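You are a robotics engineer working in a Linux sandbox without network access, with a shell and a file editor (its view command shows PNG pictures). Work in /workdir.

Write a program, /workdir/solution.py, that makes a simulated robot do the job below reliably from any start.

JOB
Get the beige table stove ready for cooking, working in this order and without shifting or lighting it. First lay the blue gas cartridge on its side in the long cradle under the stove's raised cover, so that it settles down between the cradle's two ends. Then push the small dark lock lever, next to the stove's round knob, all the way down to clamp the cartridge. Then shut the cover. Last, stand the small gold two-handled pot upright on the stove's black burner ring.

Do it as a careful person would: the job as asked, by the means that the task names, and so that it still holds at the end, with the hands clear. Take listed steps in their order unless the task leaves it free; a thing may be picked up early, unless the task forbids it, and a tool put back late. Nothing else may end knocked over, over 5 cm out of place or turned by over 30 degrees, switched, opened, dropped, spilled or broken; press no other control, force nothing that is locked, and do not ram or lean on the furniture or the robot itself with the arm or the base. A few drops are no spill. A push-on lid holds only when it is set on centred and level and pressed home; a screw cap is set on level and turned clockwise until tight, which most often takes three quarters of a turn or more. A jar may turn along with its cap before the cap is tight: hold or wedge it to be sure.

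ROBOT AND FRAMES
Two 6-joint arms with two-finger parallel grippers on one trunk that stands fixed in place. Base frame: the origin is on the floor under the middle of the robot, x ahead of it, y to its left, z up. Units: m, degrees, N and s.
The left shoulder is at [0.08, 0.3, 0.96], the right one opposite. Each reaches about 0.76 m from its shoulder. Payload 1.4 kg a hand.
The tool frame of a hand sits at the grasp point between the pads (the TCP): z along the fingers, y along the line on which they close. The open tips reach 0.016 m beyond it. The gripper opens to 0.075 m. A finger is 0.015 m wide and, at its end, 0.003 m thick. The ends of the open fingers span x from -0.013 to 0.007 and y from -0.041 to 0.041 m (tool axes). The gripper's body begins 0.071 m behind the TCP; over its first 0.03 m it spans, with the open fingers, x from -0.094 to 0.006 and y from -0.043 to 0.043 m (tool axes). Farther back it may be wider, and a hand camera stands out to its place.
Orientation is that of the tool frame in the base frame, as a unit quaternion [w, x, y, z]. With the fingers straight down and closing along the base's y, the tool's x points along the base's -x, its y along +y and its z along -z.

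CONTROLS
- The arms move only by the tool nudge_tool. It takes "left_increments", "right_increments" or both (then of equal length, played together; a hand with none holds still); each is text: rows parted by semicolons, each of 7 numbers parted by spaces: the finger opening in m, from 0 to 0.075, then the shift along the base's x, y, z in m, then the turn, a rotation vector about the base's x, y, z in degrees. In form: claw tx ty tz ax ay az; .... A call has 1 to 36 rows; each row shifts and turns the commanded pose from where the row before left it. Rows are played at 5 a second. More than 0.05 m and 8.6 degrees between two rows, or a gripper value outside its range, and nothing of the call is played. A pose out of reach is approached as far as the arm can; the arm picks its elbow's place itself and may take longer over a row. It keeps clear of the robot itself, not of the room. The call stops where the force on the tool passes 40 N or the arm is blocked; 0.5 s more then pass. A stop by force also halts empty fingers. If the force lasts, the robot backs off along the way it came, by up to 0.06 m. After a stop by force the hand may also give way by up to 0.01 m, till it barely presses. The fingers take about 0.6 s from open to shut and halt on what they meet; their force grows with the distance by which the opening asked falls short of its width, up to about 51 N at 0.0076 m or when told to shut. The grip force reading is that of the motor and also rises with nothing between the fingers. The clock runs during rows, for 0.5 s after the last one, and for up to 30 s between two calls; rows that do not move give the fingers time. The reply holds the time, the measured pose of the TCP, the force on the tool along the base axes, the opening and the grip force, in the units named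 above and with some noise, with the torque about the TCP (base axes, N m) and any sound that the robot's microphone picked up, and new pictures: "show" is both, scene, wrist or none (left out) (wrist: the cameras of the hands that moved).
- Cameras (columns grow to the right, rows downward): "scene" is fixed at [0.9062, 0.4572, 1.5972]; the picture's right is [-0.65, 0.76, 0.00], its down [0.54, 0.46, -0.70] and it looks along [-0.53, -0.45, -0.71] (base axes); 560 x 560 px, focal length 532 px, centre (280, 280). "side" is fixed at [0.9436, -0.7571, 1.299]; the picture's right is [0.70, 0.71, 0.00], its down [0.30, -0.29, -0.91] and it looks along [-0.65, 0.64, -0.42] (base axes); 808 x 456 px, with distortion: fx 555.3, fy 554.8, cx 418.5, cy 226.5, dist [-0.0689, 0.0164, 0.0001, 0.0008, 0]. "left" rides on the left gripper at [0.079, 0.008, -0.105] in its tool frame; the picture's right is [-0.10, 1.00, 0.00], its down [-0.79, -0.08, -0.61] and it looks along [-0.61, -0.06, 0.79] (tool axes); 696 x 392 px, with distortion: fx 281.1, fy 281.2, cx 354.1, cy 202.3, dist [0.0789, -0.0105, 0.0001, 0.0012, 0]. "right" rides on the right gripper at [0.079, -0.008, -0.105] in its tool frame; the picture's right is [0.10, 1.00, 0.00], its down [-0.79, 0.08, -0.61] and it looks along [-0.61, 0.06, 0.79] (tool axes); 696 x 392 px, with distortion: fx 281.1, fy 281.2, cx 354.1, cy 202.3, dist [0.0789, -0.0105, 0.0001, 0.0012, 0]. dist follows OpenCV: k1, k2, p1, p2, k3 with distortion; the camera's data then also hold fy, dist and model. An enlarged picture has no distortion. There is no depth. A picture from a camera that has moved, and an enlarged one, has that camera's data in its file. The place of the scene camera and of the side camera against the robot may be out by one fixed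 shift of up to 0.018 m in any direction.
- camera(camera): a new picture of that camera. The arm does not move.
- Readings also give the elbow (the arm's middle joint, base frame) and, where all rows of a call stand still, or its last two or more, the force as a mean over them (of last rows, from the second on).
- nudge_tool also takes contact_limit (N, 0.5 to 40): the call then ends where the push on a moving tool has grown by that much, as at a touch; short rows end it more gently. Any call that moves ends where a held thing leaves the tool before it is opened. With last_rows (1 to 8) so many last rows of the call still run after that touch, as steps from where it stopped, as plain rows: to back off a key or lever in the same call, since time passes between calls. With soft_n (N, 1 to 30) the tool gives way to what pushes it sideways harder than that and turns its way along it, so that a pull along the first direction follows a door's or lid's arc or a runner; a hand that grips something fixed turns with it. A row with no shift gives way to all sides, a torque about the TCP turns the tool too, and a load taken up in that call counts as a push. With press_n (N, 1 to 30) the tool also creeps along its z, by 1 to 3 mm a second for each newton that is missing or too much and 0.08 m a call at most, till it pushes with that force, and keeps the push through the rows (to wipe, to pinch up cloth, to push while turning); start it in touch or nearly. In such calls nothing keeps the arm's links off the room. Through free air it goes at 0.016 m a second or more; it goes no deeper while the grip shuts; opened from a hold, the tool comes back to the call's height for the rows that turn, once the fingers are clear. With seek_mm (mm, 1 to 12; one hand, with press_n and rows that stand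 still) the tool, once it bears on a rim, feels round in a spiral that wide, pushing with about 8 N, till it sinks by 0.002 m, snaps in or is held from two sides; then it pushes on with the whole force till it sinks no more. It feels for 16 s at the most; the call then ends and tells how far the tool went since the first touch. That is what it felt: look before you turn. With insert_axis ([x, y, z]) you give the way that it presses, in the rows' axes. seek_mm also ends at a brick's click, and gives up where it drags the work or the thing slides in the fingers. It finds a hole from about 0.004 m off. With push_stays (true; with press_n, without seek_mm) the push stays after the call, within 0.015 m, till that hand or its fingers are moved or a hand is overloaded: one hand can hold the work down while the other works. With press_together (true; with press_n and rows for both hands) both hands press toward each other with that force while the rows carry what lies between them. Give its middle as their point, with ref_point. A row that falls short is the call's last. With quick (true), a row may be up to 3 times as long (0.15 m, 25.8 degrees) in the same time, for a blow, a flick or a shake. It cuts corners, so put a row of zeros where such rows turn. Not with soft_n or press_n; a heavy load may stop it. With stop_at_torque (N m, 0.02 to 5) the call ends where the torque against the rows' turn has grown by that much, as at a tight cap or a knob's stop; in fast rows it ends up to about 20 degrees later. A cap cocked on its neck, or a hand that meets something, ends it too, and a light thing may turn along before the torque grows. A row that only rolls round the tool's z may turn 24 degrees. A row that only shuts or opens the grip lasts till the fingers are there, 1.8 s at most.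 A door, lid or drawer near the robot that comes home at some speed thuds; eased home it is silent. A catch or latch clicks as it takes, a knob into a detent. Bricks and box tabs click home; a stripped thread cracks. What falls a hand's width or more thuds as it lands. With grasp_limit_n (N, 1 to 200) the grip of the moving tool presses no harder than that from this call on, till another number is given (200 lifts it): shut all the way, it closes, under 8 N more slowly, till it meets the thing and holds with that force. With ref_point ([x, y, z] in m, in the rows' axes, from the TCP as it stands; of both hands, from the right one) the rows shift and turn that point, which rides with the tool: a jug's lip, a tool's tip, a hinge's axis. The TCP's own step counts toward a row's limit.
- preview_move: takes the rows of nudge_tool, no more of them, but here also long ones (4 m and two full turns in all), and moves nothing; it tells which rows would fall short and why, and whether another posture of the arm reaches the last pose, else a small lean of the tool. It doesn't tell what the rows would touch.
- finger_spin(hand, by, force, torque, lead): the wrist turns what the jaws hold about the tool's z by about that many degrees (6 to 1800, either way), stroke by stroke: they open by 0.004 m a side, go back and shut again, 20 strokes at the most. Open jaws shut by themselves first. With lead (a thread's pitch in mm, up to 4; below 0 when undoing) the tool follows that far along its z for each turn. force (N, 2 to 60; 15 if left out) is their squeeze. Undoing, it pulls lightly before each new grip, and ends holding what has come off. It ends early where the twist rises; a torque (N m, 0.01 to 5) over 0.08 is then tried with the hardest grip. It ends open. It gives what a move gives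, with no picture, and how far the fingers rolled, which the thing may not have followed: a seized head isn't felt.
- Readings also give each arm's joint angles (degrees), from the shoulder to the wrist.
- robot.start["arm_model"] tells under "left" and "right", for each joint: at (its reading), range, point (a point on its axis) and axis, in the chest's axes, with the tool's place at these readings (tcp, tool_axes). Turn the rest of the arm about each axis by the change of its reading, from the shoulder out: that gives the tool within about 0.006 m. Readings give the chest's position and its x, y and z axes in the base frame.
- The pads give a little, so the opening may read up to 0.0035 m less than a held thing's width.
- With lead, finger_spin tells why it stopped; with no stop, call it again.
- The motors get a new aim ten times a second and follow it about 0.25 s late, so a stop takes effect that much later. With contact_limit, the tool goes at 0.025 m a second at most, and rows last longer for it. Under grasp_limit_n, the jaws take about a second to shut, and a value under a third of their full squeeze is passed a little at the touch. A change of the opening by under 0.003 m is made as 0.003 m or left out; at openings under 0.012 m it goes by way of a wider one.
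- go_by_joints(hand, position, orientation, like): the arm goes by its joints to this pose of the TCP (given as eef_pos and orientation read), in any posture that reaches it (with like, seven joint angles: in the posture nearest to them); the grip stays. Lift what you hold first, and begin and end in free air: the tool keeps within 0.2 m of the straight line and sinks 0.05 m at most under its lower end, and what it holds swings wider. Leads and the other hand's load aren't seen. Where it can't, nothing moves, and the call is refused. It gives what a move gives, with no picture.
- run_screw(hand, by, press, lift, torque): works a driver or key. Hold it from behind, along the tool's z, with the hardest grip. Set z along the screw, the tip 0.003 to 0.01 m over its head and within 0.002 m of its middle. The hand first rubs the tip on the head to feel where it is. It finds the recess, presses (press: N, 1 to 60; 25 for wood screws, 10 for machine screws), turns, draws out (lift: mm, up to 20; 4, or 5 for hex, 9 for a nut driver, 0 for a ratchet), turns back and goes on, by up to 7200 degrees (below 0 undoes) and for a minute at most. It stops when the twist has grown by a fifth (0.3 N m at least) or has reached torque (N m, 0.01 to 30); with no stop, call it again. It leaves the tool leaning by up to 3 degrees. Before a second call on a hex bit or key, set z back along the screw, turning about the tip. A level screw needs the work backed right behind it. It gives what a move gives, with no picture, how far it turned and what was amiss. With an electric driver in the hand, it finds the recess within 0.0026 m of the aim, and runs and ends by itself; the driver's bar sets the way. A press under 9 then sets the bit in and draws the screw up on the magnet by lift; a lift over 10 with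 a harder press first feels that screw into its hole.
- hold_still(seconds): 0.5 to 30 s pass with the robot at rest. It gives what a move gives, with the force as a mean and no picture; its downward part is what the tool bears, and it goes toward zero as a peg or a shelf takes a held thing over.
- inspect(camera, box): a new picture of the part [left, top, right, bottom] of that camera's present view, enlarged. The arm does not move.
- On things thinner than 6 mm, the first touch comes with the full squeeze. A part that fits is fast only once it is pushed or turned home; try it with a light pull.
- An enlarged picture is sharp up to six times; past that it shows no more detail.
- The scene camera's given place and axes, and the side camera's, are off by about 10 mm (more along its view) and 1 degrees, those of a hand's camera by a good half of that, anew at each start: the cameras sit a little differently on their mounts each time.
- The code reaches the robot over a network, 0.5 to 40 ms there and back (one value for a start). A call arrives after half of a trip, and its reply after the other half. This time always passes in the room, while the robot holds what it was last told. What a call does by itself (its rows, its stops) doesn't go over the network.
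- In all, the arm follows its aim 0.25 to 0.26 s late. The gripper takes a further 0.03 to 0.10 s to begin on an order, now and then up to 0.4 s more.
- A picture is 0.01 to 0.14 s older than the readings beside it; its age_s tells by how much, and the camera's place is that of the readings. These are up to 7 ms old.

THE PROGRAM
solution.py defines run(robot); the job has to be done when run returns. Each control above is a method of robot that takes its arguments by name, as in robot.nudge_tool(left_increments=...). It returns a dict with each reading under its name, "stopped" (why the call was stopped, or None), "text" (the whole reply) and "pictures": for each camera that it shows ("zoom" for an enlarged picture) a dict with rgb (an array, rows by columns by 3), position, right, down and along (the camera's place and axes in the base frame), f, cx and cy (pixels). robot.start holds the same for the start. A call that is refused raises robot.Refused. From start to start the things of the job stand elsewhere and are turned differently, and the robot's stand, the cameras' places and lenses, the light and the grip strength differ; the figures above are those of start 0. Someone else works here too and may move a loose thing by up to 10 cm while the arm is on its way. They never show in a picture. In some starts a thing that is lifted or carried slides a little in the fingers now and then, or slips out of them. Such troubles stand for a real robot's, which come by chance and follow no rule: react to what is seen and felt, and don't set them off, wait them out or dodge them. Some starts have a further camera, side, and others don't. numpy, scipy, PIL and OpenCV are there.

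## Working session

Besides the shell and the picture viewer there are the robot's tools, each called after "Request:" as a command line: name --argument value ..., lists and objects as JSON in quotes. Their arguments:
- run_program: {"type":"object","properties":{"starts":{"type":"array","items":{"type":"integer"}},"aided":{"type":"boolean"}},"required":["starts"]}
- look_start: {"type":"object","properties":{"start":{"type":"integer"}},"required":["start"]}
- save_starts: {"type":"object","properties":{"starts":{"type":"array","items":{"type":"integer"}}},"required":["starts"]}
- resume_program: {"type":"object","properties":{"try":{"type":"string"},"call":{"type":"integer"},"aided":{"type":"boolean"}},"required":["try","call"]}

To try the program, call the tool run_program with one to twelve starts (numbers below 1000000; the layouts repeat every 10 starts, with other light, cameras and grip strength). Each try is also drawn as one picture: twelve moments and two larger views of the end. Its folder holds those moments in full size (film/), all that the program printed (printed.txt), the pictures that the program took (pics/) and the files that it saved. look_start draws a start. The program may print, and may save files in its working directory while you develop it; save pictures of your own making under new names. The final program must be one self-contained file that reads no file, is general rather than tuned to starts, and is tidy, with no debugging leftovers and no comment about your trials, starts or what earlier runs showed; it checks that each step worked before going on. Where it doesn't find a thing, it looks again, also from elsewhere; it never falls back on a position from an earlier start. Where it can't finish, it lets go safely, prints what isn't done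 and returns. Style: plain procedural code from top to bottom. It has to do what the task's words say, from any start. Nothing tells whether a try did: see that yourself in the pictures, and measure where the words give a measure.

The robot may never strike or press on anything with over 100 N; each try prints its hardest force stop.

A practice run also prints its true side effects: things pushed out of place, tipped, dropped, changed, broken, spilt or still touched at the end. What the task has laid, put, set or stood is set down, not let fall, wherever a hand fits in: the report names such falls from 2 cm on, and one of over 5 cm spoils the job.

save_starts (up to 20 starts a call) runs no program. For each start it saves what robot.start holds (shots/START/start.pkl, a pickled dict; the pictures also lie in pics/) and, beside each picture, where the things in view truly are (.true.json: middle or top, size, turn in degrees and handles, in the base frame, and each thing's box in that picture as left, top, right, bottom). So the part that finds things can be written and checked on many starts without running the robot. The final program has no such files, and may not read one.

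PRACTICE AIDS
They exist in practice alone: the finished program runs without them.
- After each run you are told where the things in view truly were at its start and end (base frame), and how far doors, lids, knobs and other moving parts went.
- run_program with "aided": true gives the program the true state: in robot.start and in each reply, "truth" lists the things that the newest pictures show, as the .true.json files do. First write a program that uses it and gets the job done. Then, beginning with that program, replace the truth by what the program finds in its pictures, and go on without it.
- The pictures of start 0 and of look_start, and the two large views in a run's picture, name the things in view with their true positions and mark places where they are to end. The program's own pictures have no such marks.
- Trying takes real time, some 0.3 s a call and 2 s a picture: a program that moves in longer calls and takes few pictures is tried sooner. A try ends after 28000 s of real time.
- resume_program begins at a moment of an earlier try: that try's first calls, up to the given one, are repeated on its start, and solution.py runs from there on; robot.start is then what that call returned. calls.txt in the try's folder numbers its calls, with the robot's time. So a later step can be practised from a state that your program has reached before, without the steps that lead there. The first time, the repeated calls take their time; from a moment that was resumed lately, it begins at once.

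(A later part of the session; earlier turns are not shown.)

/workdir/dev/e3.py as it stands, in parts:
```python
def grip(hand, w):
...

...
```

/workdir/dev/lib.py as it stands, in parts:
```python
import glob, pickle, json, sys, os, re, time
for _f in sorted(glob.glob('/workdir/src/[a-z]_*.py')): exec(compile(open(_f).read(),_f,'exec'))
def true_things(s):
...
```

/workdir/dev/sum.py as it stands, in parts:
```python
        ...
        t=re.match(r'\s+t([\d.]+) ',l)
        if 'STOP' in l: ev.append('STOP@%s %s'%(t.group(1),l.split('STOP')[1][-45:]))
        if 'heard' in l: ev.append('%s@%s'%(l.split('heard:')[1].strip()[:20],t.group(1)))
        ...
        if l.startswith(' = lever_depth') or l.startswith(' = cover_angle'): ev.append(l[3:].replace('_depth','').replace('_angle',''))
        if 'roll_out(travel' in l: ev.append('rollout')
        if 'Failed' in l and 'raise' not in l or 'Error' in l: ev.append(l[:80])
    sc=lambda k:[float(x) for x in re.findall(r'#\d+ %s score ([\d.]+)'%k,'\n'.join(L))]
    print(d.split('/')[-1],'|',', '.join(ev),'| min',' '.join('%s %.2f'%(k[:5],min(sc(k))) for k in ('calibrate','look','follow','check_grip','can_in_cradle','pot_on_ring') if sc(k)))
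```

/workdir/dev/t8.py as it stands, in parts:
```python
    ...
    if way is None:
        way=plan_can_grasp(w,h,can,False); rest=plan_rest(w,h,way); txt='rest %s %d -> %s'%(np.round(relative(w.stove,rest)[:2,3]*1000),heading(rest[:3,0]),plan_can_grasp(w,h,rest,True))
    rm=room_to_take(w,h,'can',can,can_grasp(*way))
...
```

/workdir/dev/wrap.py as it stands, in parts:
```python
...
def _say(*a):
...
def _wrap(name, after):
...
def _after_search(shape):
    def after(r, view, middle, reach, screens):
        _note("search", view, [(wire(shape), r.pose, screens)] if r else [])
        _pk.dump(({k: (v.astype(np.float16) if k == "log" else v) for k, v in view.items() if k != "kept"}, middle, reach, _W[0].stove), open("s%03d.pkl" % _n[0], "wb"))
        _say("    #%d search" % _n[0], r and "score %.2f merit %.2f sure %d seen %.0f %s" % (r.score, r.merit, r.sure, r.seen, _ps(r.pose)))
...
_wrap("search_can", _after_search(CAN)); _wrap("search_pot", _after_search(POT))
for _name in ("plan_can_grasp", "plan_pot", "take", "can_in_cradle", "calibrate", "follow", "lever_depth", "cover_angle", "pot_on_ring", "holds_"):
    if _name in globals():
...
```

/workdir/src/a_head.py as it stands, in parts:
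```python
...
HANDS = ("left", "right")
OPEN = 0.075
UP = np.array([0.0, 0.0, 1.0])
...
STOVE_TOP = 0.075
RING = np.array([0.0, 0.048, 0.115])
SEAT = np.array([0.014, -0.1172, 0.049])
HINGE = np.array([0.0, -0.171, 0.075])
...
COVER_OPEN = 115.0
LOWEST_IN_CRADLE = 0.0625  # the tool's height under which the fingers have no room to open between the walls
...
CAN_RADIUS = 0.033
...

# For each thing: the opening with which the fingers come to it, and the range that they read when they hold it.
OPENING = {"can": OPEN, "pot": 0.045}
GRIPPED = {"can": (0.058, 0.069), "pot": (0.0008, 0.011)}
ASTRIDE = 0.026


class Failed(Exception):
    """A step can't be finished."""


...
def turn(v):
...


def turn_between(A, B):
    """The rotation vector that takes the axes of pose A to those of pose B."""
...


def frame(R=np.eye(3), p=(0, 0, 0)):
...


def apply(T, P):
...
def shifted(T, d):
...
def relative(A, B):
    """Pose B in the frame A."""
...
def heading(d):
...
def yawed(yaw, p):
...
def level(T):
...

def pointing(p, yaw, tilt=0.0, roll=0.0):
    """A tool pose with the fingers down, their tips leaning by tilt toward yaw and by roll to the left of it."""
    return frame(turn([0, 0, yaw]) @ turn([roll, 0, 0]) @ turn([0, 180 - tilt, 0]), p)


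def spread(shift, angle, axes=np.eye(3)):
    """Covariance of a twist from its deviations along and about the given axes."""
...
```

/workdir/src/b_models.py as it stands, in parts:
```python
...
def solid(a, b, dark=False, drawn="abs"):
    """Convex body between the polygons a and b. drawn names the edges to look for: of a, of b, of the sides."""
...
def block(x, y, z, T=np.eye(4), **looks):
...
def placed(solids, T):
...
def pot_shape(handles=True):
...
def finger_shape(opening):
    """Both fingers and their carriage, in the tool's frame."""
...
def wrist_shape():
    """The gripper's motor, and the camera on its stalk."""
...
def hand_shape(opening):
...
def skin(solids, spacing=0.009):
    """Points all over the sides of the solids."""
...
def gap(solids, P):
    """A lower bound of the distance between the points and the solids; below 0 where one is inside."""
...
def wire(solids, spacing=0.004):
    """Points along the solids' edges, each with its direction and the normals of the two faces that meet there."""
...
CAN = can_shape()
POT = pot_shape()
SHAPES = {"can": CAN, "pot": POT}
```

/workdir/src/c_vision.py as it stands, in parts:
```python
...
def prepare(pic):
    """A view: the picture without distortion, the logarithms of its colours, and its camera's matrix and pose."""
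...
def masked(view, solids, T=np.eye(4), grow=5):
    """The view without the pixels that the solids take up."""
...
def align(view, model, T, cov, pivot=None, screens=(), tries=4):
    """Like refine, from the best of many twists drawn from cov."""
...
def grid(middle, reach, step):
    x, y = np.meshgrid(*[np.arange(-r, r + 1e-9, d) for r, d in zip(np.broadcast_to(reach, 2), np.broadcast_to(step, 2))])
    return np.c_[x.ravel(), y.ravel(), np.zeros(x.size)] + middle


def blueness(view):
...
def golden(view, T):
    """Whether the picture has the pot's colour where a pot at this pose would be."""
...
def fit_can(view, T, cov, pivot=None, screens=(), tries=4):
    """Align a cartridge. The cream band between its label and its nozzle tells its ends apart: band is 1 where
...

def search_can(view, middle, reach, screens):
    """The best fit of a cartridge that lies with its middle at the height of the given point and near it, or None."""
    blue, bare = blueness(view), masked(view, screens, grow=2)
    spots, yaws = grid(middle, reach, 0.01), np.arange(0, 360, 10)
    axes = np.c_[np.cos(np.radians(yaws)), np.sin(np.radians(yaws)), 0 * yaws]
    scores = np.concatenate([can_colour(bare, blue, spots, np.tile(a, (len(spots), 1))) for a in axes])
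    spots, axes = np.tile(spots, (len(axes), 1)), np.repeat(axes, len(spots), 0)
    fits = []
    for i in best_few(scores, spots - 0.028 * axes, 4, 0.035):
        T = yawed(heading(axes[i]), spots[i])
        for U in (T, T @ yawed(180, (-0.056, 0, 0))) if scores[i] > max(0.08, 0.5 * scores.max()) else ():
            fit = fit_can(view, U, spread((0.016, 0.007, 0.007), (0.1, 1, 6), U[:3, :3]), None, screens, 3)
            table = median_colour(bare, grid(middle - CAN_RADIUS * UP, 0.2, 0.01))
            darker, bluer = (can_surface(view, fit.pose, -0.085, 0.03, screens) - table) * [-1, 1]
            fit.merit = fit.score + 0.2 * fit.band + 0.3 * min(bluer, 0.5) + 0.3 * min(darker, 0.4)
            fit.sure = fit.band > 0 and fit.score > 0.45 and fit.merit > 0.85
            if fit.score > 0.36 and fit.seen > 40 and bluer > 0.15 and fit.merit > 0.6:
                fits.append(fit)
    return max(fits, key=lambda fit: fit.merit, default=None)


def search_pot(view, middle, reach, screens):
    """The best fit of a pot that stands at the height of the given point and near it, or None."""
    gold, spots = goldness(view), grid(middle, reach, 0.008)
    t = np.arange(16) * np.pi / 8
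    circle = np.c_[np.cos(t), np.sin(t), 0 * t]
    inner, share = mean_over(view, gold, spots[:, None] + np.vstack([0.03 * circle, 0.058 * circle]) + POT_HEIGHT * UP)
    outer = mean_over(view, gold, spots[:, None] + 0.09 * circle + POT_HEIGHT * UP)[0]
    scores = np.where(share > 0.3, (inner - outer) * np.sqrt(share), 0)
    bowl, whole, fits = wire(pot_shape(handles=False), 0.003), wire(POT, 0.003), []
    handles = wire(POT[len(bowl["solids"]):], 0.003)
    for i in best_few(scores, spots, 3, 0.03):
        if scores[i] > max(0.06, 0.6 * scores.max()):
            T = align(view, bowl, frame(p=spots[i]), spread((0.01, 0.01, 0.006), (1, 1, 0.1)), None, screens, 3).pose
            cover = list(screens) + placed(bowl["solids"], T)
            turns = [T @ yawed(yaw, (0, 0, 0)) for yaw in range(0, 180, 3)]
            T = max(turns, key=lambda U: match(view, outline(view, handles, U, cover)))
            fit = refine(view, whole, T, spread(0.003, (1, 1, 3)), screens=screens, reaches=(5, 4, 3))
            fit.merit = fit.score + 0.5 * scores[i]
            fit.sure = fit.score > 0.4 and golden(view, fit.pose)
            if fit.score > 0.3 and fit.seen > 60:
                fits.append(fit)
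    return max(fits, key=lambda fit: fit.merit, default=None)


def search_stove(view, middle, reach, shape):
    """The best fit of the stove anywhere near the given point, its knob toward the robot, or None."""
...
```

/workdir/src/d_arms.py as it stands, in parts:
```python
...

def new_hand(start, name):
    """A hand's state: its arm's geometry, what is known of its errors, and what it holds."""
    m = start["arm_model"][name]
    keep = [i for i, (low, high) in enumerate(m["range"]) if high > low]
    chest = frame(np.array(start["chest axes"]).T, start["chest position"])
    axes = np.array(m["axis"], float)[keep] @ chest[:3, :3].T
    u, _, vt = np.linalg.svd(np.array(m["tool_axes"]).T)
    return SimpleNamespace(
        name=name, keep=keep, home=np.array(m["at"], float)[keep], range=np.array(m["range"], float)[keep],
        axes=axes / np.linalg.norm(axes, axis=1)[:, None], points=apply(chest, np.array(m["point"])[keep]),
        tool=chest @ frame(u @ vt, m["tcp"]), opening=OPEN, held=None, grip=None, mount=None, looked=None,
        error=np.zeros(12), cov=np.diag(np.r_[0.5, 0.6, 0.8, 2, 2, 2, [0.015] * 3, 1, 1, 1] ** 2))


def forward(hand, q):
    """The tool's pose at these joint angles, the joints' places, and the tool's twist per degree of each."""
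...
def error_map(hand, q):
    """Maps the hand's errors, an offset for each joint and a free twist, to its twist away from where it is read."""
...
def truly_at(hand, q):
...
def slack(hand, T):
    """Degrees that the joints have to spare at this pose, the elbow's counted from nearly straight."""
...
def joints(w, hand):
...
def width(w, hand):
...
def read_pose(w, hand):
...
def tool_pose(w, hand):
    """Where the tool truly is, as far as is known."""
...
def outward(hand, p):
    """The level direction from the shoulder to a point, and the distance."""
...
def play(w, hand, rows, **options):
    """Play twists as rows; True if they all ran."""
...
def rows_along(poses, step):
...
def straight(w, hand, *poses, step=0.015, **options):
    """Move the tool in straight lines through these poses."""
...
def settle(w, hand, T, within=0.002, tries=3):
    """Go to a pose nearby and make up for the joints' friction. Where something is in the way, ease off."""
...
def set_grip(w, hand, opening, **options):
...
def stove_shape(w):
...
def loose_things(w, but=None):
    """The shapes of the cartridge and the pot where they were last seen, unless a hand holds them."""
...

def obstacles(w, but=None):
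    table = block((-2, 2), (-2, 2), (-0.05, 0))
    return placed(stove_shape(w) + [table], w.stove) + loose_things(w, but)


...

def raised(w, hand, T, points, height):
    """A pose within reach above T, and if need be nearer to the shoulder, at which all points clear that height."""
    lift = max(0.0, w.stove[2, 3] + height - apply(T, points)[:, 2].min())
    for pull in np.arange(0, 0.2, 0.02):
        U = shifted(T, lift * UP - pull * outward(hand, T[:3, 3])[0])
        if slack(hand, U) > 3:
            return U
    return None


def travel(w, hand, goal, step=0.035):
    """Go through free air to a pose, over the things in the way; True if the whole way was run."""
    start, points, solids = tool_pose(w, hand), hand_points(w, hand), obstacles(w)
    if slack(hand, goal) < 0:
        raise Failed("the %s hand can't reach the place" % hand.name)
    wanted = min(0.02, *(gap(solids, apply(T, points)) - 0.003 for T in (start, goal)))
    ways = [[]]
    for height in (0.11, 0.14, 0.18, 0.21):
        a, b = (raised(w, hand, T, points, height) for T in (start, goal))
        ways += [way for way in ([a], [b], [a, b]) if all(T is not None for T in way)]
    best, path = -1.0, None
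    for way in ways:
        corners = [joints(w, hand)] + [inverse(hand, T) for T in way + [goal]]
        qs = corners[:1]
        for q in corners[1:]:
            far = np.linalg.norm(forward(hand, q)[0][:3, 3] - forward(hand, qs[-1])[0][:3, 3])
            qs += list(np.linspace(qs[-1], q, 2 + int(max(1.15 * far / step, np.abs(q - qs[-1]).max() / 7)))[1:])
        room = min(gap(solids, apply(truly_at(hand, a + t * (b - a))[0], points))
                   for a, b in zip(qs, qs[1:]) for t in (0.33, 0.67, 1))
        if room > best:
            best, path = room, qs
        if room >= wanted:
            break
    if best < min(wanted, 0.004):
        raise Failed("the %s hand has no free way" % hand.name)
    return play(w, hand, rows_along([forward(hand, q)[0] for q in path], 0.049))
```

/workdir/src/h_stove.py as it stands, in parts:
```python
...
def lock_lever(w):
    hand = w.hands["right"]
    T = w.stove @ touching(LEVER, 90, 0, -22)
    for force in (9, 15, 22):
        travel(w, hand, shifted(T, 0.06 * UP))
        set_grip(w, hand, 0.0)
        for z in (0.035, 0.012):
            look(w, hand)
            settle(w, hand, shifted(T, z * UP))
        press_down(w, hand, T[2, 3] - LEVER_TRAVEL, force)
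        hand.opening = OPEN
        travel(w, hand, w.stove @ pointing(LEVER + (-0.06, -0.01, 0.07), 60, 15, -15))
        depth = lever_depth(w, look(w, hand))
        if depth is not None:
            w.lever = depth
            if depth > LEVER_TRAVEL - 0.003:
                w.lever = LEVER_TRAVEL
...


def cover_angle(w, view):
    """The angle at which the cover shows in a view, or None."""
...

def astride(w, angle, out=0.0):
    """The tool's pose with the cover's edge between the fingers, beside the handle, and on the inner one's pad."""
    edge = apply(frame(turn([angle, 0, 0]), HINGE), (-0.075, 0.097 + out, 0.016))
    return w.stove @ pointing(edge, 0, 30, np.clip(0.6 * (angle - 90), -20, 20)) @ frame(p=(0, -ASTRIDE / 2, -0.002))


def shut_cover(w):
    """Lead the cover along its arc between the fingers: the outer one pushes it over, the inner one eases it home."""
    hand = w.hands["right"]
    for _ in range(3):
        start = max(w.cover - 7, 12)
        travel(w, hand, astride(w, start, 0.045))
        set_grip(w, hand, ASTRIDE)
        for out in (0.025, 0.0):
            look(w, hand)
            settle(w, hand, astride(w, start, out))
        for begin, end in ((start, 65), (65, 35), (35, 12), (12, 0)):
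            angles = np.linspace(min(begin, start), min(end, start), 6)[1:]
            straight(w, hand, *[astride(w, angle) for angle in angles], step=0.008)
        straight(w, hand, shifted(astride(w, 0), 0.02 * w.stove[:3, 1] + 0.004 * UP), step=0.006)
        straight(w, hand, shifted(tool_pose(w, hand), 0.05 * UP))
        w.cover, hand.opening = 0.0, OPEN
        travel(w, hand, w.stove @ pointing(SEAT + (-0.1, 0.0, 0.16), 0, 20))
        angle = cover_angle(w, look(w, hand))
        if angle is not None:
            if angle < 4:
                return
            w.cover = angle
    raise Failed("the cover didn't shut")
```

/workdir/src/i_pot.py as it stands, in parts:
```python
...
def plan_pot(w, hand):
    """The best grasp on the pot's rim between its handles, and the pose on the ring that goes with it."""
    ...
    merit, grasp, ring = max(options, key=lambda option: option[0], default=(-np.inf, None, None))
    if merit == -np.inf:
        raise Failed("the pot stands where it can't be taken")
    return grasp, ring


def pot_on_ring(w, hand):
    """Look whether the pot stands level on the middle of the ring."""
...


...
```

```bash
cd /workdir && python3 - <<'E'
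import re
def sub(f,a,b):
    s=open('src/'+f).read(); assert s.count(a)==1,(f,a,s.count(a)); open('src/'+f,'w').write(s.replace(a,b))
sub('a_head.py','''# For each thing: the opening with which the fingers come to it, and the range that they read when they hold it.
OPENING = {"can": OPEN, "pot": 0.045}
GRIPPED = {"can": (0.058, 0.069), "pot": (0.0008, 0.011)}
ASTRIDE = 0.026
''','''# For each thing: the opening with which the fingers come to it, and the range that they read when they hold it.
OPENING = {"cartridge": OPEN, "pot": 0.045}
GRIPPED = {"cartridge": (0.058, 0.069), "pot": (0.0008, 0.011)}
NARROW = 0.0685  # the opening that frees the cartridge between the cradle's walls
ASTRIDE = 0.034  # the opening with the cover's edge between the fingers
''')
sub('a_head.py','''    """A step can't be finished."""''','''    """A try at a step has gone wrong."""''')
sub('a_head.py','''def pointing(''','''def unrolled(T):
    """The pose turned about its x till its y is level."""
    y = np.cross(UP, T[:3, 0])
    y /= np.linalg.norm(y)
    return frame(np.c_[T[:3, 0], y, np.cross(T[:3, 0], y)], T[:3, 3])


def pointing(''')
sub('b_models.py','SHAPES = {"can": CAN','SHAPES = {"cartridge": CAN')
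# vision
sub('c_vision.py','''    x, y = np.meshgrid(*[np.arange(-r, r + 1e-9, d) for r, d in zip(np.broadcast_to(reach, 2), np.broadcast_to(step, 2))])
''','''    x, y = np.meshgrid(*[np.arange(-r, r + 1e-9, step) for r in np.broadcast_to(reach, 2)])
''')
sub('c_vision.py','''def search_can(view, middle, reach, screens):
    """The best fit of a cartridge that lies with its middle at the height of the given point and near it, or None."""
    blue, bare = blueness(view), masked(view, screens, grow=2)
''','''def search_can(view, middle, reach, screens, on_table):
    """The best fit of a cartridge that lies with its middle at the height of the given point and near it, or None."""
    blue, bare = blueness(view), masked(view, screens, grow=2) if on_table else view
''')
sub('c_vision.py','''            fit = fit_can(view, U, spread((0.016, 0.007, 0.007), (0.1, 1, 6), U[:3, :3]), None, screens, 3)
''','''            cov = spread((0.016, 0.007, 0.007 if on_table else 0.012), (0.1, 1 if on_table else 8, 6), U[:3, :3])
            fit = fit_can(view, U, cov, None, screens, 3)
''')
sub('c_vision.py','''def search_pot(view, middle, reach, screens):''','''def search_pot(view, middle, reach, screens, on_table):''')
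sub('c_vision.py','''            T = align(view, bowl, frame(p=spots[i]), spread((0.01, 0.01, 0.006), (1, 1, 0.1)), None, screens, 3).pose
''','''            cov = spread((0.01, 0.01, 0.006), (1, 1, 0.1)) if on_table else spread(0.01, (8, 8, 0.1))
            T = align(view, bowl, frame(p=spots[i]), cov, None, screens, 3).pose
''')
# arms
sub('d_arms.py','''        error=np.zeros(12), cov=np.diag(np.r_[0.5, 0.6, 0.8, 2, 2, 2, [0.015] * 3, 1, 1, 1] ** 2))''','''        error=np.zeros(12), cov=UNCHECKED.copy())''')
sub('d_arms.py','''def new_hand(''','''# Covariance of a hand's errors before it has seen the stove: six joint offsets and a free twist.
UNCHECKED = np.diag(np.r_[0.5, 0.6, 0.8, 2, 2, 2, [0.015] * 3, 1, 1, 1] ** 2)


def new_hand(''')
sub('d_arms.py','''def raised(w, hand, T, points, height):
    """A pose within reach above T, and if need be nearer to the shoulder, at which all points clear that height."""
    lift = max(0.0, w.stove[2, 3] + height - apply(T, points)[:, 2].min())
    for pull in np.arange(0, 0.2, 0.02):
        U = shifted(T, lift * UP - pull * outward(hand, T[:3, 3])[0])
        if slack(hand, U) > 3:
            return U
    return None


def travel(w, hand, goal, step=0.035):
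    """Go through free air to a pose, over the things in the way; True if the whole way was run."""
''','''def within_reach(hand, T):
    """The pose, if need be drawn toward the shoulder till the arm reaches it; None if that doesn't help."""
    poses = (shifted(T, -pull * outward(hand, T[:3, 3])[0]) for pull in np.arange(0, 0.2, 0.015))
    return next((U for U in poses if slack(hand, U) > 3), None)


def travel(w, hand, goal, step=0.035):
    """Go through free air to a pose, over the things in the way."""
''')
sub('d_arms.py','''        a, b = (raised(w, hand, T, points, height) for T in (start, goal))
''','''        a, b = (within_reach(hand, shifted(T, max(0, w.stove[2, 3] + height - apply(T, points)[:, 2].min()) * UP))
                for T in (start, goal))
''')
sub('d_arms.py','''    return play(w, hand, rows_along([forward(hand, q)[0] for q in path], 0.049))
''','''    if not play(w, hand, rows_along([forward(hand, q)[0] for q in path], 0.049)):
        raise Failed("the %s hand was stopped on its way" % hand.name)
''')
sub('d_arms.py','''def obstacles(w, but=None):
    table = block((-2, 2), (-2, 2), (-0.05, 0))
    return placed(stove_shape(w) + [table], w.stove) + loose_things(w, but)
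''','''def obstacles(w):
    table = block((-2, 2), (-2, 2), (-0.05, 0))
    return placed(stove_shape(w) + [table], w.stove) + loose_things(w)


def over_stove(w, p, margin=0.0):
    x, y, _ = apply(np.linalg.inv(w.stove), p)
    return abs(x) < 0.135 + margin and abs(y) < 0.168 + margin
''')
E
cat > src/e_looks.py <<'E'
# ---------------------------------------------------------------- looking

def hand_picture(w, hand):
    """A view from the hand at rest; its pose is still the one that came with the picture."""
    play(w, hand, np.zeros((1, 6)), show="wrist")
    reply = w.now if hand.name in w.now.get("pictures", {}) else w.robot.camera(camera=hand.name)
    return prepare(reply["pictures"][hand.name])


def calibrate(w, hand):
    """Find the camera's seat on the hand from where it sees the fingers, at two openings; True if both agree."""
    mounts, scores = [], []
    for opening in (0.04, OPEN):
        set_grip(w, hand, opening)
        view, T = hand_picture(w, hand), read_pose(w, hand)
        fit = align(view, wire(finger_shape(width(w, hand)), 0.002), T,
                    spread((0.005, 0.005, 0.008), 0.3, view["pose"][:3, :3]), view["pose"][:3, 3], tries=8)
        mounts.append(relative(fit.pose, view["pose"]))
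        scores.append(fit.score)
    hand.mount = mounts[int(np.argmax(scores))]
    agree = np.linalg.norm(mounts[0][:3, 3] - mounts[1][:3, 3]) < 0.003
    if agree:
        hand.mount[:3, 3] = (mounts[0][:3, 3] + 2 * mounts[1][:3, 3]) / 3
    return agree and min(scores) > 0.4


def look(w, hand):
    """A view from the hand without its fingers. Where the stove shows, that corrects the hand's pose."""
    view = hand_picture(w, hand)
    T, H = tool_pose(w, hand), error_map(hand, joints(w, hand))
    view["pose"] = T @ hand.mount
    view = masked(view, finger_shape(width(w, hand)), T)
    if hand.looked is not None:
        way = np.linalg.norm(T[:3, 3] - hand.looked[:3, 3]) + 0.002 * np.linalg.norm(turn_between(hand.looked, T))
        hand.cov[6:, 6:] += spread(0.0015 + 0.015 * way, 0.4 + 2 * way)
    hand.looked, cov = T, H @ hand.cov @ H.T
    bare = masked(view, SHAPES[hand.held], T @ hand.grip, 8) if hand.held else view
    fit = align(bare, wire(stove_shape(w)), w.stove, cov, T[:3, 3], loose_things(w))
    view["anchored"] = fit.score > 0.36 and fit.seen > 40 and fit.odd < 7
    if view["anchored"]:
        gain = hand.cov @ H.T @ np.linalg.inv(cov)
        hand.error = hand.error - gain @ fit.twist
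        hand.cov = hand.cov - gain @ (cov - fit.cov) @ gain.T
        view["pose"] = tool_pose(w, hand) @ hand.mount
    elif fit.seen > 250:
        w.stove_in_doubt = True
        raise Failed("the stove doesn't show where it should")
    return view


def room_view(w, camera):
    """A view from a fixed camera without the arms, its pose corrected by the stove if that is known."""
    view = prepare(w.robot.camera(camera=camera)["pictures"][camera])
    cube = 0.03 * np.array([[1, 1, 1], [-1, 1, -1], [-1, -1, 1], [1, -1, -1]])
    for hand in w.hands.values():
        T, points, _ = truly_at(hand, joints(w, hand))
        links = [solid(a + cube, b + cube) for a, b in zip(points[1:], points[2:])]
        view = masked(masked(view, links), hand_shape(width(w, hand)), T, 2)
    if not w.stove_in_doubt:
        fit = align(view, wire(stove_shape(w)), w.stove, spread(0.015, 1.0), view["pose"][:3, 3], loose_things(w))
        if fit.score > 0.38 and fit.seen > 100:
            view["pose"] = w.stove @ relative(fit.pose, view["pose"])
    return view


def viewpoint(w, hand, target, swing=0.0):
    """A high pose from which the hand's camera sees the target clear of the fingers."""
    out = outward(hand, target)[0]
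    ahead = turn([0, 0, swing]) @ out
    for height, tilt in product((0.27, 0.24), (22, 16, 10, 28, 34, 40, 48)):
        T = pointing(target * [1, 1, 0] + (w.stove[2, 3] + height) * UP, heading(ahead), tilt)
        eye = apply(T, hand.mount[:3, 3])
        back = (eye[2] - target[2]) * np.tan(np.radians(tilt + 19)) - (target - eye) @ ahead
        T = shifted(T, -back * ahead)
        if outward(hand, T[:3, 3])[1] > 0.19 and slack(hand, T) > 4:
            return T
    return pointing(hand.points[0] * [1, 1, 0] + 0.22 * out + (w.stove[2, 3] + 0.24) * UP, heading(out), 8)


def side_of(hand):
    return np.sign(hand.points[0][1])


def park(w, hand, swing=10, reach=0.21, height=0.26, tilt=20):
    """Take the hand to a high place in front of its shoulder, beside the stove."""
    yaw = swing * side_of(hand)
    place = hand.points[0] * [1, 1, 0] + turn([0, 0, yaw]) @ [reach, 0, w.stove[2, 3] + height]
    travel(w, hand, pointing(place, yaw, tilt))


def find_stove(w):
    """Search the fixed cameras' pictures for the stove, then those of the hands."""
    middle = np.array([0.5, 0.0, w.robot.start["chest position"][2] - 0.18])
    for camera in w.cameras * 2 + list(HANDS):
        if camera in HANDS:
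            hand = w.hands[camera]
            view = masked(hand_picture(w, hand), finger_shape(width(w, hand)), read_pose(w, hand), 20)
        else:
            view = room_view(w, camera)
        fit = search_stove(view, middle, (0.2, 0.25), stove_shape(w))
        if fit is not None:
            w.stove, w.stove_in_doubt = level(fit.pose), False
            for hand in w.hands.values():
                hand.error, hand.cov = np.zeros(12), UNCHECKED.copy()
            return
    raise Failed("the stove isn't to be seen")


def search(w, name, view, middle, reach, height=0.0):
    """The best fit in a view of the cartridge or the pot with its underside at that height over the table, or None."""
    middle = middle * [1, 1, 0] + (w.stove[2, 3] + height + (CAN_RADIUS if name == "cartridge" else 0)) * UP
    screens = placed(stove_shape(w), w.stove) + loose_things(w, name)
    fit = (search_can if name == "cartridge" else search_pot)(view, middle, reach, screens, height == 0)
    if fit is not None and height == 0:
        ray = fit.pose[:3, 3] - view["pose"][:3, 3]
        fit.pose = shifted(level(fit.pose), ray * (middle[2] - fit.pose[2, 3]) / ray[2])
    return fit


def note(w, name, T):
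    """Note a thing's pose. It counts as level unless it clearly leans."""
    T = unrolled(T) if name == "cartridge" else T
    w.things[name] = level(T) if T[2, 2] > np.cos(np.radians(4)) else T


def lose(w, name, near):
    """Note that a thing isn't where it was thought to be."""
    w.things[name], w.last[name] = None, near[:3, 3]


def inspect_table(w, hand, name, place, reach):
    """Search round a place on the table from the hand; what is in doubt gets more looks from other sides."""
    side = side_of(hand)
    for swing in (0, -30, 30):
        x, y, _ = apply(np.linalg.inv(w.stove), place)
        beside = apply(w.stove, (x, side * max(side * y, 0.35 if swing == 0 else 0.29), 0))
        travel(w, hand, viewpoint(w, hand, beside, side * swing))
        fit = search(w, name, look(w, hand), place, reach)
        if fit is None:
            return False
        if fit.sure:
            note(w, name, fit.pose)
            return True
        place, reach = fit.pose[:3, 3], 0.1
    return False


def inspect_stove(w, hand, name):
    """Search the stove's top and its cradle from the hand, for a thing that has fallen there."""
    place = apply(w.stove, SEAT if name == "cartridge" else RING)
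    heights = (0.02, 0.045, STOVE_TOP, RING[2]) if name == "cartridge" else (0.05, 0.085, RING[2])
    for swing in (0, -25, 25):
        travel(w, hand, viewpoint(w, hand, place, side_of(hand) * swing))
        view = look(w, hand)
        fits = [search(w, name, view, place, (0.16, 0.22), height) for height in heights]
        fits = [fit for fit in fits if fit is not None and over_stove(w, fit.pose[:3, 3], 0.06)]
        if not fits:
            return False
        fit = max(fits, key=lambda fit: fit.merit)
        if fit.sure:
            note(w, name, fit.pose)
            return True
        place = fit.pose[:3, 3]
    return False


def locate(w, hand, name):
    """Find a thing: near its last place, where a fixed camera suggests, or anywhere on the hand's side."""
    hand.opening = OPEN
    if name in w.last:
        if over_stove(w, w.last[name], 0.09) and inspect_stove(w, hand, name):
            return
        if inspect_table(w, hand, name, w.last[name], 0.2):
            return
    places = [apply(w.stove, (x, side_of(hand) * y, 0)) for x, y in ((0, 0.35), (-0.05, 0.55), (0.15, 0.4))]
    park(w, hand)
    for camera in w.cameras:
        fit = search(w, name, room_view(w, camera), places[0], 0.3)
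        if fit is not None and inspect_table(w, hand, name, fit.pose[:3, 3], 0.15):
            return
    if not (any(inspect_table(w, hand, name, place, 0.28) for place in places) or inspect_stove(w, hand, name)):
        raise Failed("the %s isn't to be seen" % name)


def follow(w, hand, name):
    """Look whether a thing is still where it was, and note its place anew. False if it isn't."""
    view, T = look(w, hand), w.things[name]
    screens = placed(stove_shape(w), w.stove)
    if name == "cartridge":
        fit = fit_can(view, T, spread((0.006, 0.004, 0.004), (0.1, 1.5, 2), T[:3, :3]), None, screens)
        there = fit.band >= 0 or fit.score > 0.55
    else:
        fit = align(view, wire(POT, 0.003), T, spread(0.004, (1, 1, 2)), None, screens)
        there = golden(view, fit.pose)
    there = there and fit.score > 0.38 and fit.seen > 25 and fit.odd < 6
    if there:
        note(w, name, fit.pose)
    return there


E
cat > src/f_hold.py <<'E'
# ---------------------------------------------------------------- taking and setting down

def backed_off(T, distance):
    """The tool's pose raised in the plane of its fingers."""
    up = UP - T[2, 1] * T[:3, 1]
    return shifted(T, distance * up / np.linalg.norm(up))


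def back_off(w, hand):
    """Draw the hand up from what lies between and under its fingers, slowly at first."""
    T = tool_pose(w, hand)
    straight(w, hand, backed_off(T, 0.04), step=0.008)
    T = within_reach(hand, backed_off(T, 0.075))
    if T is not None:
        straight(w, hand, T)


def room_to_take(w, hand, name, pose, grasp):
    """How far the open hand stays from all else when it comes down on a thing at this pose; -1 if it can't."""
    T, points = pose @ grasp, skin(hand_shape(OPENING[name]))
    poses = [backed_off(T, z) for z in (0, 0.035, 0.07)]
    if (apply(T, points)[:, 2].min() < w.stove[2, 3] + 0.003 or min(slack(hand, U) for U in poses[::2]) < 4
            or gap(SHAPES[name], apply(grasp, skin(wrist_shape()))) < 0.008):
        return -1.0
    things = placed(stove_shape(w), w.stove) + loose_things(w, name)
    return min(gap(things, apply(U, points)) for U in poses)


def touching(p, yaw, tilt, roll):
    """The pose in which the lowest part of the shut fingers is at p."""
    T = pointing((0, 0, 0), yaw, tilt, roll)
    tips = apply(T, skin(finger_shape(0.0), 0.003))
    return shifted(T, p - tips[tips[:, 2] < tips[:, 2].min() + 0.002].mean(0))


def take(w, hand, name, grasp, opening):
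    """Come down on a thing, watching it, and grip it."""
    hand.opening, trouble = opening, "has moved"
    travel(w, hand, backed_off(w.things[name] @ grasp, 0.07))
    for heights in ((0.065, 0.04), (0.02, 0.0), (0.0,)):
        if not follow(w, hand, name):
            break
        for z in heights:
            settle(w, hand, backed_off(w.things[name] @ grasp, z))
    else:
        set_grip(w, hand, 0.0)
        if GRIPPED[name][0] < width(w, hand) < GRIPPED[name][1]:
            hand.held, hand.grip = name, relative(tool_pose(w, hand), w.things[name])
            hand.grip[1, 3] = np.linalg.inv(grasp)[1, 3]
            return
        set_grip(w, hand, opening)
        trouble = "wasn't gripped"
    lose(w, name, w.things[name])
    raise Failed("the %s %s" % (name, trouble))


def held_pose(w, hand):
    return tool_pose(w, hand) @ hand.grip


def holding_at(hand, T):
    """The tool's pose that brings the held thing to T."""
    return T @ np.linalg.inv(hand.grip)


def feel_grip(w, hand):
    """Fail if the held thing has left the fingers; its place then counts as unknown."""
    name = hand.held
    if w.now[hand.name + "_finger_force"] < 15:
        set_grip(w, hand, 0.0)
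    if not GRIPPED[name][0] < width(w, hand) < GRIPPED[name][1]:
        lose(w, name, held_pose(w, hand))
        hand.held = None
        raise Failed("the %s slipped out of the fingers" % name)


def check_grip(w, hand):
    """Feel and look how the held thing sits in the fingers."""
    feel_grip(w, hand)
    view = look(w, hand)
    feel_grip(w, hand)
    T, pose, model = tool_pose(w, hand), held_pose(w, hand), wire(SHAPES[hand.held], 0.003)
    for scale in (1, 3):
        cov = spread(scale * np.array([0.004, 0.001, 0.004]), (2, 4 * scale, 1.5), T[:3, :3])
        fit = align(view, model, pose, cov, T[:3, 3])
        if fit.score > 0.42 and fit.seen > 20:
            hand.grip = relative(T, fit.pose)
            return


def let_go(w, hand, opening):
    """Open the fingers and draw them up off the thing."""
    feel_grip(w, hand)
    w.things[hand.held], hand.held = level(held_pose(w, hand)), None
    set_grip(w, hand, opening)
    back_off(w, hand)


def set_down(w, hand, rest):
    """Carry the held thing to just above a place, lower it on to it, and let go."""
    travel(w, hand, holding_at(hand, shifted(rest, 0.035 * UP)), 0.03)
    for z, within in ((0.012, 0.003), (-0.001, 0.0025)):
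        check_grip(w, hand)
        settle(w, hand, holding_at(hand, shifted(rest, z * UP)), within)
    let_go(w, hand, OPENING[hand.held])


def plan_rest(w, hand, name, grasps):
    """A pose for a thing on the table beside the stove, near where it is, that suits all of these grasps."""
    middle = (-0.025, side_of(hand) * 0.38, CAN_RADIUS if name == "cartridge" else 0)
    spots = [np.add(middle, (x, y, 0)) for x, y in product((-0.015, 0.015), (-0.025, 0.025))]
    options = []
    for spot, yaw in product(spots, range(0, 360, 10)):
        rest = w.stove @ yawed(yaw, spot)
        spare = min(slack(hand, rest @ grasp) for grasp in grasps)
        swing = sum(np.linalg.norm(turn_between(w.stove @ pointing(spot, 0), rest @ grasp)) for grasp in grasps)
        options.append((min(spare, 22) - swing / 15 - 50 * np.linalg.norm(rest[:3, 3] - w.things[name][:3, 3]), rest))
    for _, rest in sorted(options, key=lambda option: -option[0]):
        if all(room_to_take(w, hand, name, rest, grasp) > 0.019 for grasp in grasps):
            return rest
    raise Failed("there is no place to put the %s" % name)


E
cat > src/g_can.py <<'E'
# ---------------------------------------------------------------- the cartridge

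def can_grasp(side, along, tilt, roll=0.0):
    """The tool's pose in the cartridge's frame; side is 1 with the camera toward the nozzle, -1 the other way."""
    return frame(turn([roll, 0, 0])) @ pointing((along, 0, 0.002), 90 + 90 * side, tilt)


def seat_pose(w, above=0.0):
    return w.stove @ yawed(180, SEAT + above * UP)


def between_walls(w, can):
    """Whether a cartridge at this pose lies along the cradle with some of it below the cradle's walls."""
    T = relative(w.stove, can)
    return abs(T[0, 3]) < 0.12 and abs(T[1, 3] - SEAT[1]) < 0.016 and abs(T[1, 0]) < 0.15 and T[2, 3] < 0.1


def plan_can_grasp(w, hand, can, for_cradle):
    """The plainest way with room enough to take a cartridge that lies at this pose, or None."""
    if for_cradle:
        ways = [way for way in product((1,), (-0.006, 0.006, 0.018, -0.018), (20, 24, 15))
                if all(slack(hand, seat_pose(w, z) @ can_grasp(*way)) > 4 for z in (0, 0.08))]
    else:
        ways = product((1, -1), (-0.006, 0.015, -0.025, 0.035, -0.045, -0.06), (10, 0, 24, 38))
    ways = sorted((way + (roll,) for way in ways for roll in (0, 10, -10, 20, -20, 27, -27)),
                  key=lambda way: abs(way[1] + 0.006) / 0.012 + abs(way[3]) / 8)
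    best, most = None, 0.012 if for_cradle else 0.005
    for way in ways:
        room = room_to_take(w, hand, "cartridge", can, can_grasp(*way))
        if room > most:
            best, most = way, room
        if room > 0.015:
            break
    return best


def take_from_cradle(w, hand):
    """Lift a cartridge that has fallen into the cradle straight out of it; True if it points the right way."""
    can = w.things["cartridge"]
    side = 1 if can[:3, 0] @ w.stove[:3, 0] < 0 else -1
    higher = max(0.0, w.stove[2, 3] + LOWEST_IN_CRADLE - can[2, 3])
    take(w, hand, "cartridge", shifted(can_grasp(side, -0.006, 20), higher * UP), NARROW + 0.002)
    back_off(w, hand)
    check_grip(w, hand)
    return side == 1


def take_can(w, hand, way):
    """Grip the cartridge, lift it a little, and draw it out from under the raised cover."""
    take(w, hand, "cartridge", can_grasp(*way), OPEN)
    T = backed_off(tool_pose(w, hand), 0.02)
    near = apply(relative(w.stove, T @ hand.grip), skin(CAN, 0.03))
    near = near[(np.abs(near[:, 0]) < 0.16) & (near[:, 1] < HINGE[1]) & (near[:, 2] < 0.1)]
    out = shifted(T, -max(near[:, 1].max(initial=-1) + 0.27, 0) * w.stove[:3, 1])
    straight(w, hand, T, out, shifted(out, 0.025 * UP))
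    hand.grip = hand.grip @ frame(turn([way[3], 0, 0]))
    check_grip(w, hand)


def lay_in_cradle(w, hand):
    """Line the held cartridge up with the cradle low over the table, carry it over the cover and lay it in."""
    if not over_stove(w, held_pose(w, hand)[:3, 3]):
        beside = shifted(seat_pose(w, 0.025), w.stove[:3, :3] @ [-0.02, -0.215, 0])
        travel(w, hand, holding_at(hand, beside), 0.03)
        feel_grip(w, hand)
    travel(w, hand, holding_at(hand, seat_pose(w, 0.08)), 0.03)
    for heights in ((0.07,), (0.035,), (0.014, 0.002)):
        check_grip(w, hand)
        for above in heights:
            T = holding_at(hand, seat_pose(w, above))
            T[2, 3] = max(T[2, 3], w.stove[2, 3] + LOWEST_IN_CRADLE)
            settle(w, hand, T, 0.0015)
    if tool_pose(w, hand)[2, 3] > T[2, 3] + 0.01:
        raise Failed("the cartridge doesn't go down into the cradle")
    let_go(w, hand, NARROW)


def check_cradle(w, hand):
    """Look whether the cartridge lies down in the cradle, its nozzle toward the gas inlet."""
    T, hand.opening = seat_pose(w), OPEN
    for place in ((-0.07, 0, 0.13), (-0.03, 0, 0.17)):
        travel(w, hand, w.stove @ pointing(SEAT + place, 0, 20))
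        fit = fit_can(look(w, hand), T, spread((0.008, 0.005, 0.004), (0.1, 3, 2), T[:3, :3]), None,
                      placed(stove_shape(w), w.stove))
        ends = apply(relative(w.stove, fit.pose), [(0.09, 0, 0), (-0.09, 0, 0)])
        if fit.score > 0.45 and fit.band > 0 and ends[:, 2].max() < SEAT[2] + 0.01:
            w.things["cartridge"] = level(fit.pose)
            return
    lose(w, "cartridge", T)
    raise Failed("the cartridge doesn't lie down in the cradle")


def roll_out(w, hand):
    """Roll a cartridge that lies too far under the cover away from the stove, with the fingertips on top of it."""
    can, points, solids = w.things["cartridge"], skin(hand_shape(0.0)), placed(stove_shape(w), w.stove)
    away = can[:3, 1] * np.sign(can[:3, 1] @ -w.stove[:3, 1])
    for inset, along, (yaw, tilt) in product((0.014, 0.005, -0.004), (-0.01, 0.02, -0.04, 0.05, -0.07),
                                             ((90, 10), (120, 30))):
        top = apply(can, (along, 0, np.sqrt(CAN_RADIUS ** 2 - inset ** 2) - 0.004)) - inset * away
        T = touching(top, heading(away) + yaw, tilt, 50)
        path = [shifted(T, out * away + up * UP) for out, up in ((0.06, 0.06), (0.015, 0.016), (0, 0), (0.075, 0))]
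        if all(slack(hand, U) > 4 and gap(solids, apply(U, points)) > 0.006 for U in path):
            break
    else:
        lose(w, "cartridge", can)
        raise Failed("the cartridge lies where it can't be taken")
    travel(w, hand, path[0])
    if follow(w, hand, "cartridge"):
        moved = w.things["cartridge"][:3, 3] - can[:3, 3]
        set_grip(w, hand, 0.0)
        for T in path[1:3]:
            settle(w, hand, shifted(T, moved), 0.003, 2)
        straight(w, hand, shifted(path[3], moved), shifted(path[3], 0.04 * UP), step=0.008)
    lose(w, "cartridge", can)


def load_cartridge(w):
    """Take the cartridge and lay it in. If it can't be taken in a way that suits the cradle, move it first."""
    hand = w.hands["right"]
    for _ in range(5):
        if w.things["cartridge"] is None:
            locate(w, hand, "cartridge")
        can = w.things["cartridge"]
        if between_walls(w, can):
            suits = take_from_cradle(w, hand)
        else:
            way = plan_can_grasp(w, hand, can, True)
            suits = way is not None
            way = way or plan_can_grasp(w, hand, can, False)
            if way is None:
                roll_out(w, hand)
                continue
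            take_can(w, hand, way)
        if suits:
            lay_in_cradle(w, hand)
            check_cradle(w, hand)
            return
        set_down(w, hand, plan_rest(w, hand, "cartridge", (np.linalg.inv(hand.grip), can_grasp(1, -0.006, 20))))
    raise Failed("the cartridge can't be taken in a way that suits the cradle")


E
python3 - <<'E'
def sub(f,a,b):
    s=open('/workdir/src/'+f).read(); assert s.count(a)==1,(f,a,s.count(a)); open('/workdir/src/'+f,'w').write(s.replace(a,b))
sub('h_stove.py','for force in (9, 15, 22):','for force in (7, 14, 22):')
s=open('/workdir/src/h_stove.py').read()
s=s[:s.index('def astride')]+'''def astride(w, angle, out=0.0):
    """The tool's pose with the cover's edge between the fingers, beside the handle, and on the inner one's pad."""
    edge = apply(frame(turn([angle, 0, 0]), HINGE), (-0.075, 0.097 + out, 0.016))
    return w.stove @ pointing(edge, 0, 30, np.clip(0.6 * (angle - 90), -32, 20)) @ frame(p=(0, -ASTRIDE / 2, -0.002))


def lead_cover(w, hand):
    """Lead the cover along its arc between the fingers: the outer one pushes it over, the inner one eases it home."""
    start = max(w.cover - 9, 12)
    travel(w, hand, astride(w, start, 0.045))
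    set_grip(w, hand, ASTRIDE)
    for out in (0.025, 0.0):
        look(w, hand)
        settle(w, hand, astride(w, start, out))
    for begin, end in ((start, 65), (65, 35), (35, 12), (12, 0)):
        angles = np.linspace(min(begin, start), min(end, start), 6)[1:]
        if not straight(w, hand, *[astride(w, angle) for angle in angles], step=0.008):
            raise Failed("the cover is held up")
    straight(w, hand, shifted(astride(w, 0), 0.025 * w.stove[:3, 1] + 0.006 * UP), step=0.003)
    straight(w, hand, shifted(tool_pose(w, hand), 0.05 * UP))
    w.cover = 0.0


def shut_cover(w):
    hand = w.hands["right"]
    for _ in range(4):
        hand.opening = OPEN
        travel(w, hand, w.stove @ pointing(SEAT + (-0.1, 0.0, 0.16), 0, 20))
        angle = cover_angle(w, look(w, hand))
        if angle is not None:
            w.cover = angle
            if angle < 4:
                w.cover = 0.0
                park(w, hand)
                return
        lead_cover(w, hand)
    raise Failed("the cover didn't shut")


'''
open('/workdir/src/h_stove.py','w').write(s)
s=open('/workdir/src/i_pot.py').read()
s=s[:s.index('def pot_on_ring')].replace('''    if merit == -np.inf:
''','''    if merit == -np.inf:
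        lose(w, "pot", pot)
''')+'''def check_ring(w, hand):
    """Look whether the pot stands level on the middle of the ring."""
    ring, bowl = apply(w.stove, RING), wire(pot_shape(handles=False), 0.003)
    for swing in (0, 25):
        travel(w, hand, viewpoint(w, hand, ring, swing))
        view = look(w, hand)
        fit = align(view, bowl, frame(p=ring), spread((0.008, 0.008, 0.004), (3, 3, 0.1)))
        if (fit.score > 0.4 and golden(view, fit.pose) and np.linalg.norm(fit.pose[:3, 3] - ring) < 0.015
                and fit.pose[2, 2] > np.cos(np.radians(6))):
            return
    lose(w, "pot", frame(p=ring))
    raise Failed("the pot doesn't stand on the ring")


def place_pot(w):
    hand = w.hands["left"]
    if w.things["pot"] is None:
        locate(w, hand, "pot")
    grasp, ring = plan_pot(w, hand)
    take(w, hand, "pot", grasp, OPENING["pot"])
    straight(w, hand, shifted(tool_pose(w, hand), 0.035 * UP))
    check_grip(w, hand)
    set_down(w, hand, ring)
    check_ring(w, hand)


'''
open('/workdir/src/i_pot.py','w').write(s)
E
cat > src/z_run.py <<'E'
# ---------------------------------------------------------------- the job

def new_world(robot):
    return SimpleNamespace(robot=robot, now=robot.start, stove=None, stove_in_doubt=True, cover=COVER_OPEN, lever=0.0,
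                           things={"cartridge": None, "pot": None}, last={},
                           hands={name: new_hand(robot.start, name) for name in HANDS},
                           cameras=[name for name in ("scene", "side") if name in robot.start["pictures"]])


def get_ready(w):
    """Lift the hands clear, find the stove, and calibrate the hands' cameras over the table."""
    if w.stove_in_doubt:
        for hand in w.hands.values():
            back_off(w, hand)
        find_stove(w)
    for hand in w.hands.values():
        for swing in (15, 30, 0):
            park(w, hand, swing, 0.24, 0.2, 0)
            if calibrate(w, hand):
                break
        park(w, hand)


def lower_and_open(w, hand):
    """Lower the held thing straight down till it bears on something, and let go."""
    lowest = apply(held_pose(w, hand), skin(SHAPES[hand.held]))[:, 2].min()
    down = frame(p=(w.stove[2, 3] - 0.005 - lowest) * UP)
    play(w, hand, rows_along([np.eye(4), down], 0.005), contact_limit=12)
    lose(w, hand.held, held_pose(w, hand))
    name, hand.held = hand.held, None
    set_grip(w, hand, OPENING[name])


def withdraw(w, hand):
    """Put what the hand holds back on the table, and take the hand away."""
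    try:
        if hand.held:
            feel_grip(w, hand)
            back_off(w, hand)
            set_down(w, hand, plan_rest(w, hand, hand.held, [np.linalg.inv(hand.grip)]))
    except Failed as trouble:
        print("Also, %s." % trouble)
        if hand.held:
            lower_and_open(w, hand)
    if tool_pose(w, hand)[2, 3] < w.stove[2, 3] + 0.2:
        back_off(w, hand)
    park(w, hand)


def recover(w):
    """Get back to a state from which a step can begin: the stove's place known, both hands empty and clear."""
    if w.stove_in_doubt:
        find_stove(w)
    for hand in w.hands.values():
        withdraw(w, hand)


def succeeds(w, step):
    """Try a step till it works, or has gone wrong in the same way four times."""
    troubles = []
    while len(troubles) < 12 and max(map(troubles.count, troubles), default=0) < 4:
        try:
            if troubles:
                recover(w)
            step(w)
            return True
        except (Failed, w.robot.Refused) as trouble:
            print("Trouble: %s." % trouble)
            troubles.append(str(trouble))
    return False


def run(robot):
    w = new_world(robot)
    steps = [(load_cartridge, "lay the cartridge in the cradle"), (lock_lever, "push the lock lever down"),
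             (shut_cover, "shut the cover"), (place_pot, "stand the pot on the burner ring")]
    if succeeds(w, get_ready):
        while steps and succeeds(w, steps[0][0]):
            steps.pop(0)
    for hand in w.hands.values() if w.stove is not None else ():
        try:
            withdraw(w, hand)
        except (Failed, robot.Refused) as trouble:
            print("Trouble: %s." % trouble)
    print("Not done: %s." % "; ".join(words for _, words in steps) if steps else "The stove is ready for cooking.")
E
sed -i 's/"can_in_cradle", //; s/"pot_on_ring", "holds_"/"between_walls"/; s/"take", //; s/def after(r, view, middle, reach, screens):/def after(r, view, middle, reach, screens, on_table):/' dev/wrap.py
cat >> dev/wrap.py <<'E'
_print = print
def print(*a):
    _say(" PRINT", *a); _print(*a)
_wrap("take", lambda r, *a, **k: _say(" = take True"))
E
python3 - <<'E'
s=open('/workdir/dev/sum.py').read()
s=s.replace("        if 'roll_out(travel' in l","        if l.startswith(' PRINT'): ev.append('<'+l[7:].replace('Trouble: the ','')[:60]+'>')\n        if 'roll_out(travel' in l").replace("'can_in_cradle','pot_on_ring') if","'check_cradle','check_ring') if").replace("k[:5]","k[-5:]").replace("l.split('STOP')[1][-45:]","l.split('):')[1][:26]")
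s=s.replace("#\\d+ %s score ([\\d.]+)'%k","#\\d+ %s score ([\\d.]+) seen (?:\\d\\d\\d|[4-9]\\d)'%k")
open('/workdir/dev/sum.py','w').write(s)
s=open('/workdir/dev/t8.py').read().replace("'can'","'cartridge'").replace("plan_rest(w,h,way)","plan_rest(w,h,'cartridge',(can_grasp(*way[:3]),can_grasp(1,-.006,20)))")
open('/workdir/dev/t8.py','w').write(s)
E
./build.sh && python3 dev/t8.py
```

```text
0 (-1, -0.006, 10, 0) room 26 rest [ -40. -405.] 80 -> (1, -0.006, 20, 0) 3.9s | pot [16. 67. 63.] yaw -13 tilt 27 -> yaw 17 slack 36 12 4.9s
1 (1, -0.006, 20, -20) room 24  1.3s | pot [18. 67. 63.] yaw -14 tilt 20 -> yaw -14 slack 39 24 2.6s
2 (-1, -0.006, 24, 0) room 16 rest [ -10. -405.] -100 -> (1, -0.006, 20, 0) 2.5s | pot [-62.  30.  63.] yaw 63 tilt 27 -> yaw 18 slack 47 21 5.0s
3 (1, 0.035, 38, -20) room 22 rest [ -10. -355.] 180 -> (1, -0.006, 20, 0) 7.4s | pot [ 1. 69. 63.] yaw 0 tilt 27 -> yaw 14 slack 30 12 4.0s
4 (-1, 0.035, 0, 27) room 19 rest [ -10. -355.] -90 -> (1, -0.006, 24, 0) 9.3s | pot [ 4. 69. 63.] yaw -3 tilt 27 -> yaw 12 slack 27 17 5.6s
5 (1, -0.006, 0, -20) room 21 rest [ -40. -355.] 180 -> (1, -0.006, 20, 0) 5.0s | pot [20. 66. 63.] yaw -16 tilt 27 -> yaw 12 slack 36 12 5.9s
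6 (1, -0.045, 10, -20) room 18 rest [ -10. -355.] 180 -> (1, -0.006, 20, 0) 10.4s | pot [-68.  11.  63.] yaw 81 tilt 27 -> yaw 21 slack 45 21 6.8s
7 (-1, -0.006, 38, 20) room 19 rest [ -10. -405.] 70 -> (1, -0.006, 20, 0) 4.0s | pot [-64. -25.  63.] yaw -69 tilt 27 -> yaw -69 slack 33 21 5.4s
8 (-1, -0.006, 10, 0) room 22 rest [ -10. -405.] 80 -> (1, -0.006, 20, 0) 2.8s | pot [-68. -11.  63.] yaw 99 tilt 27 -> yaw 24 slack 47 20 4.8s
9 (1, -0.018, 15, -20) room 14  2.0s | pot [-38.  58.  63.] yaw 33 tilt 27 -> yaw 18 slack 43 21 5.1s
```

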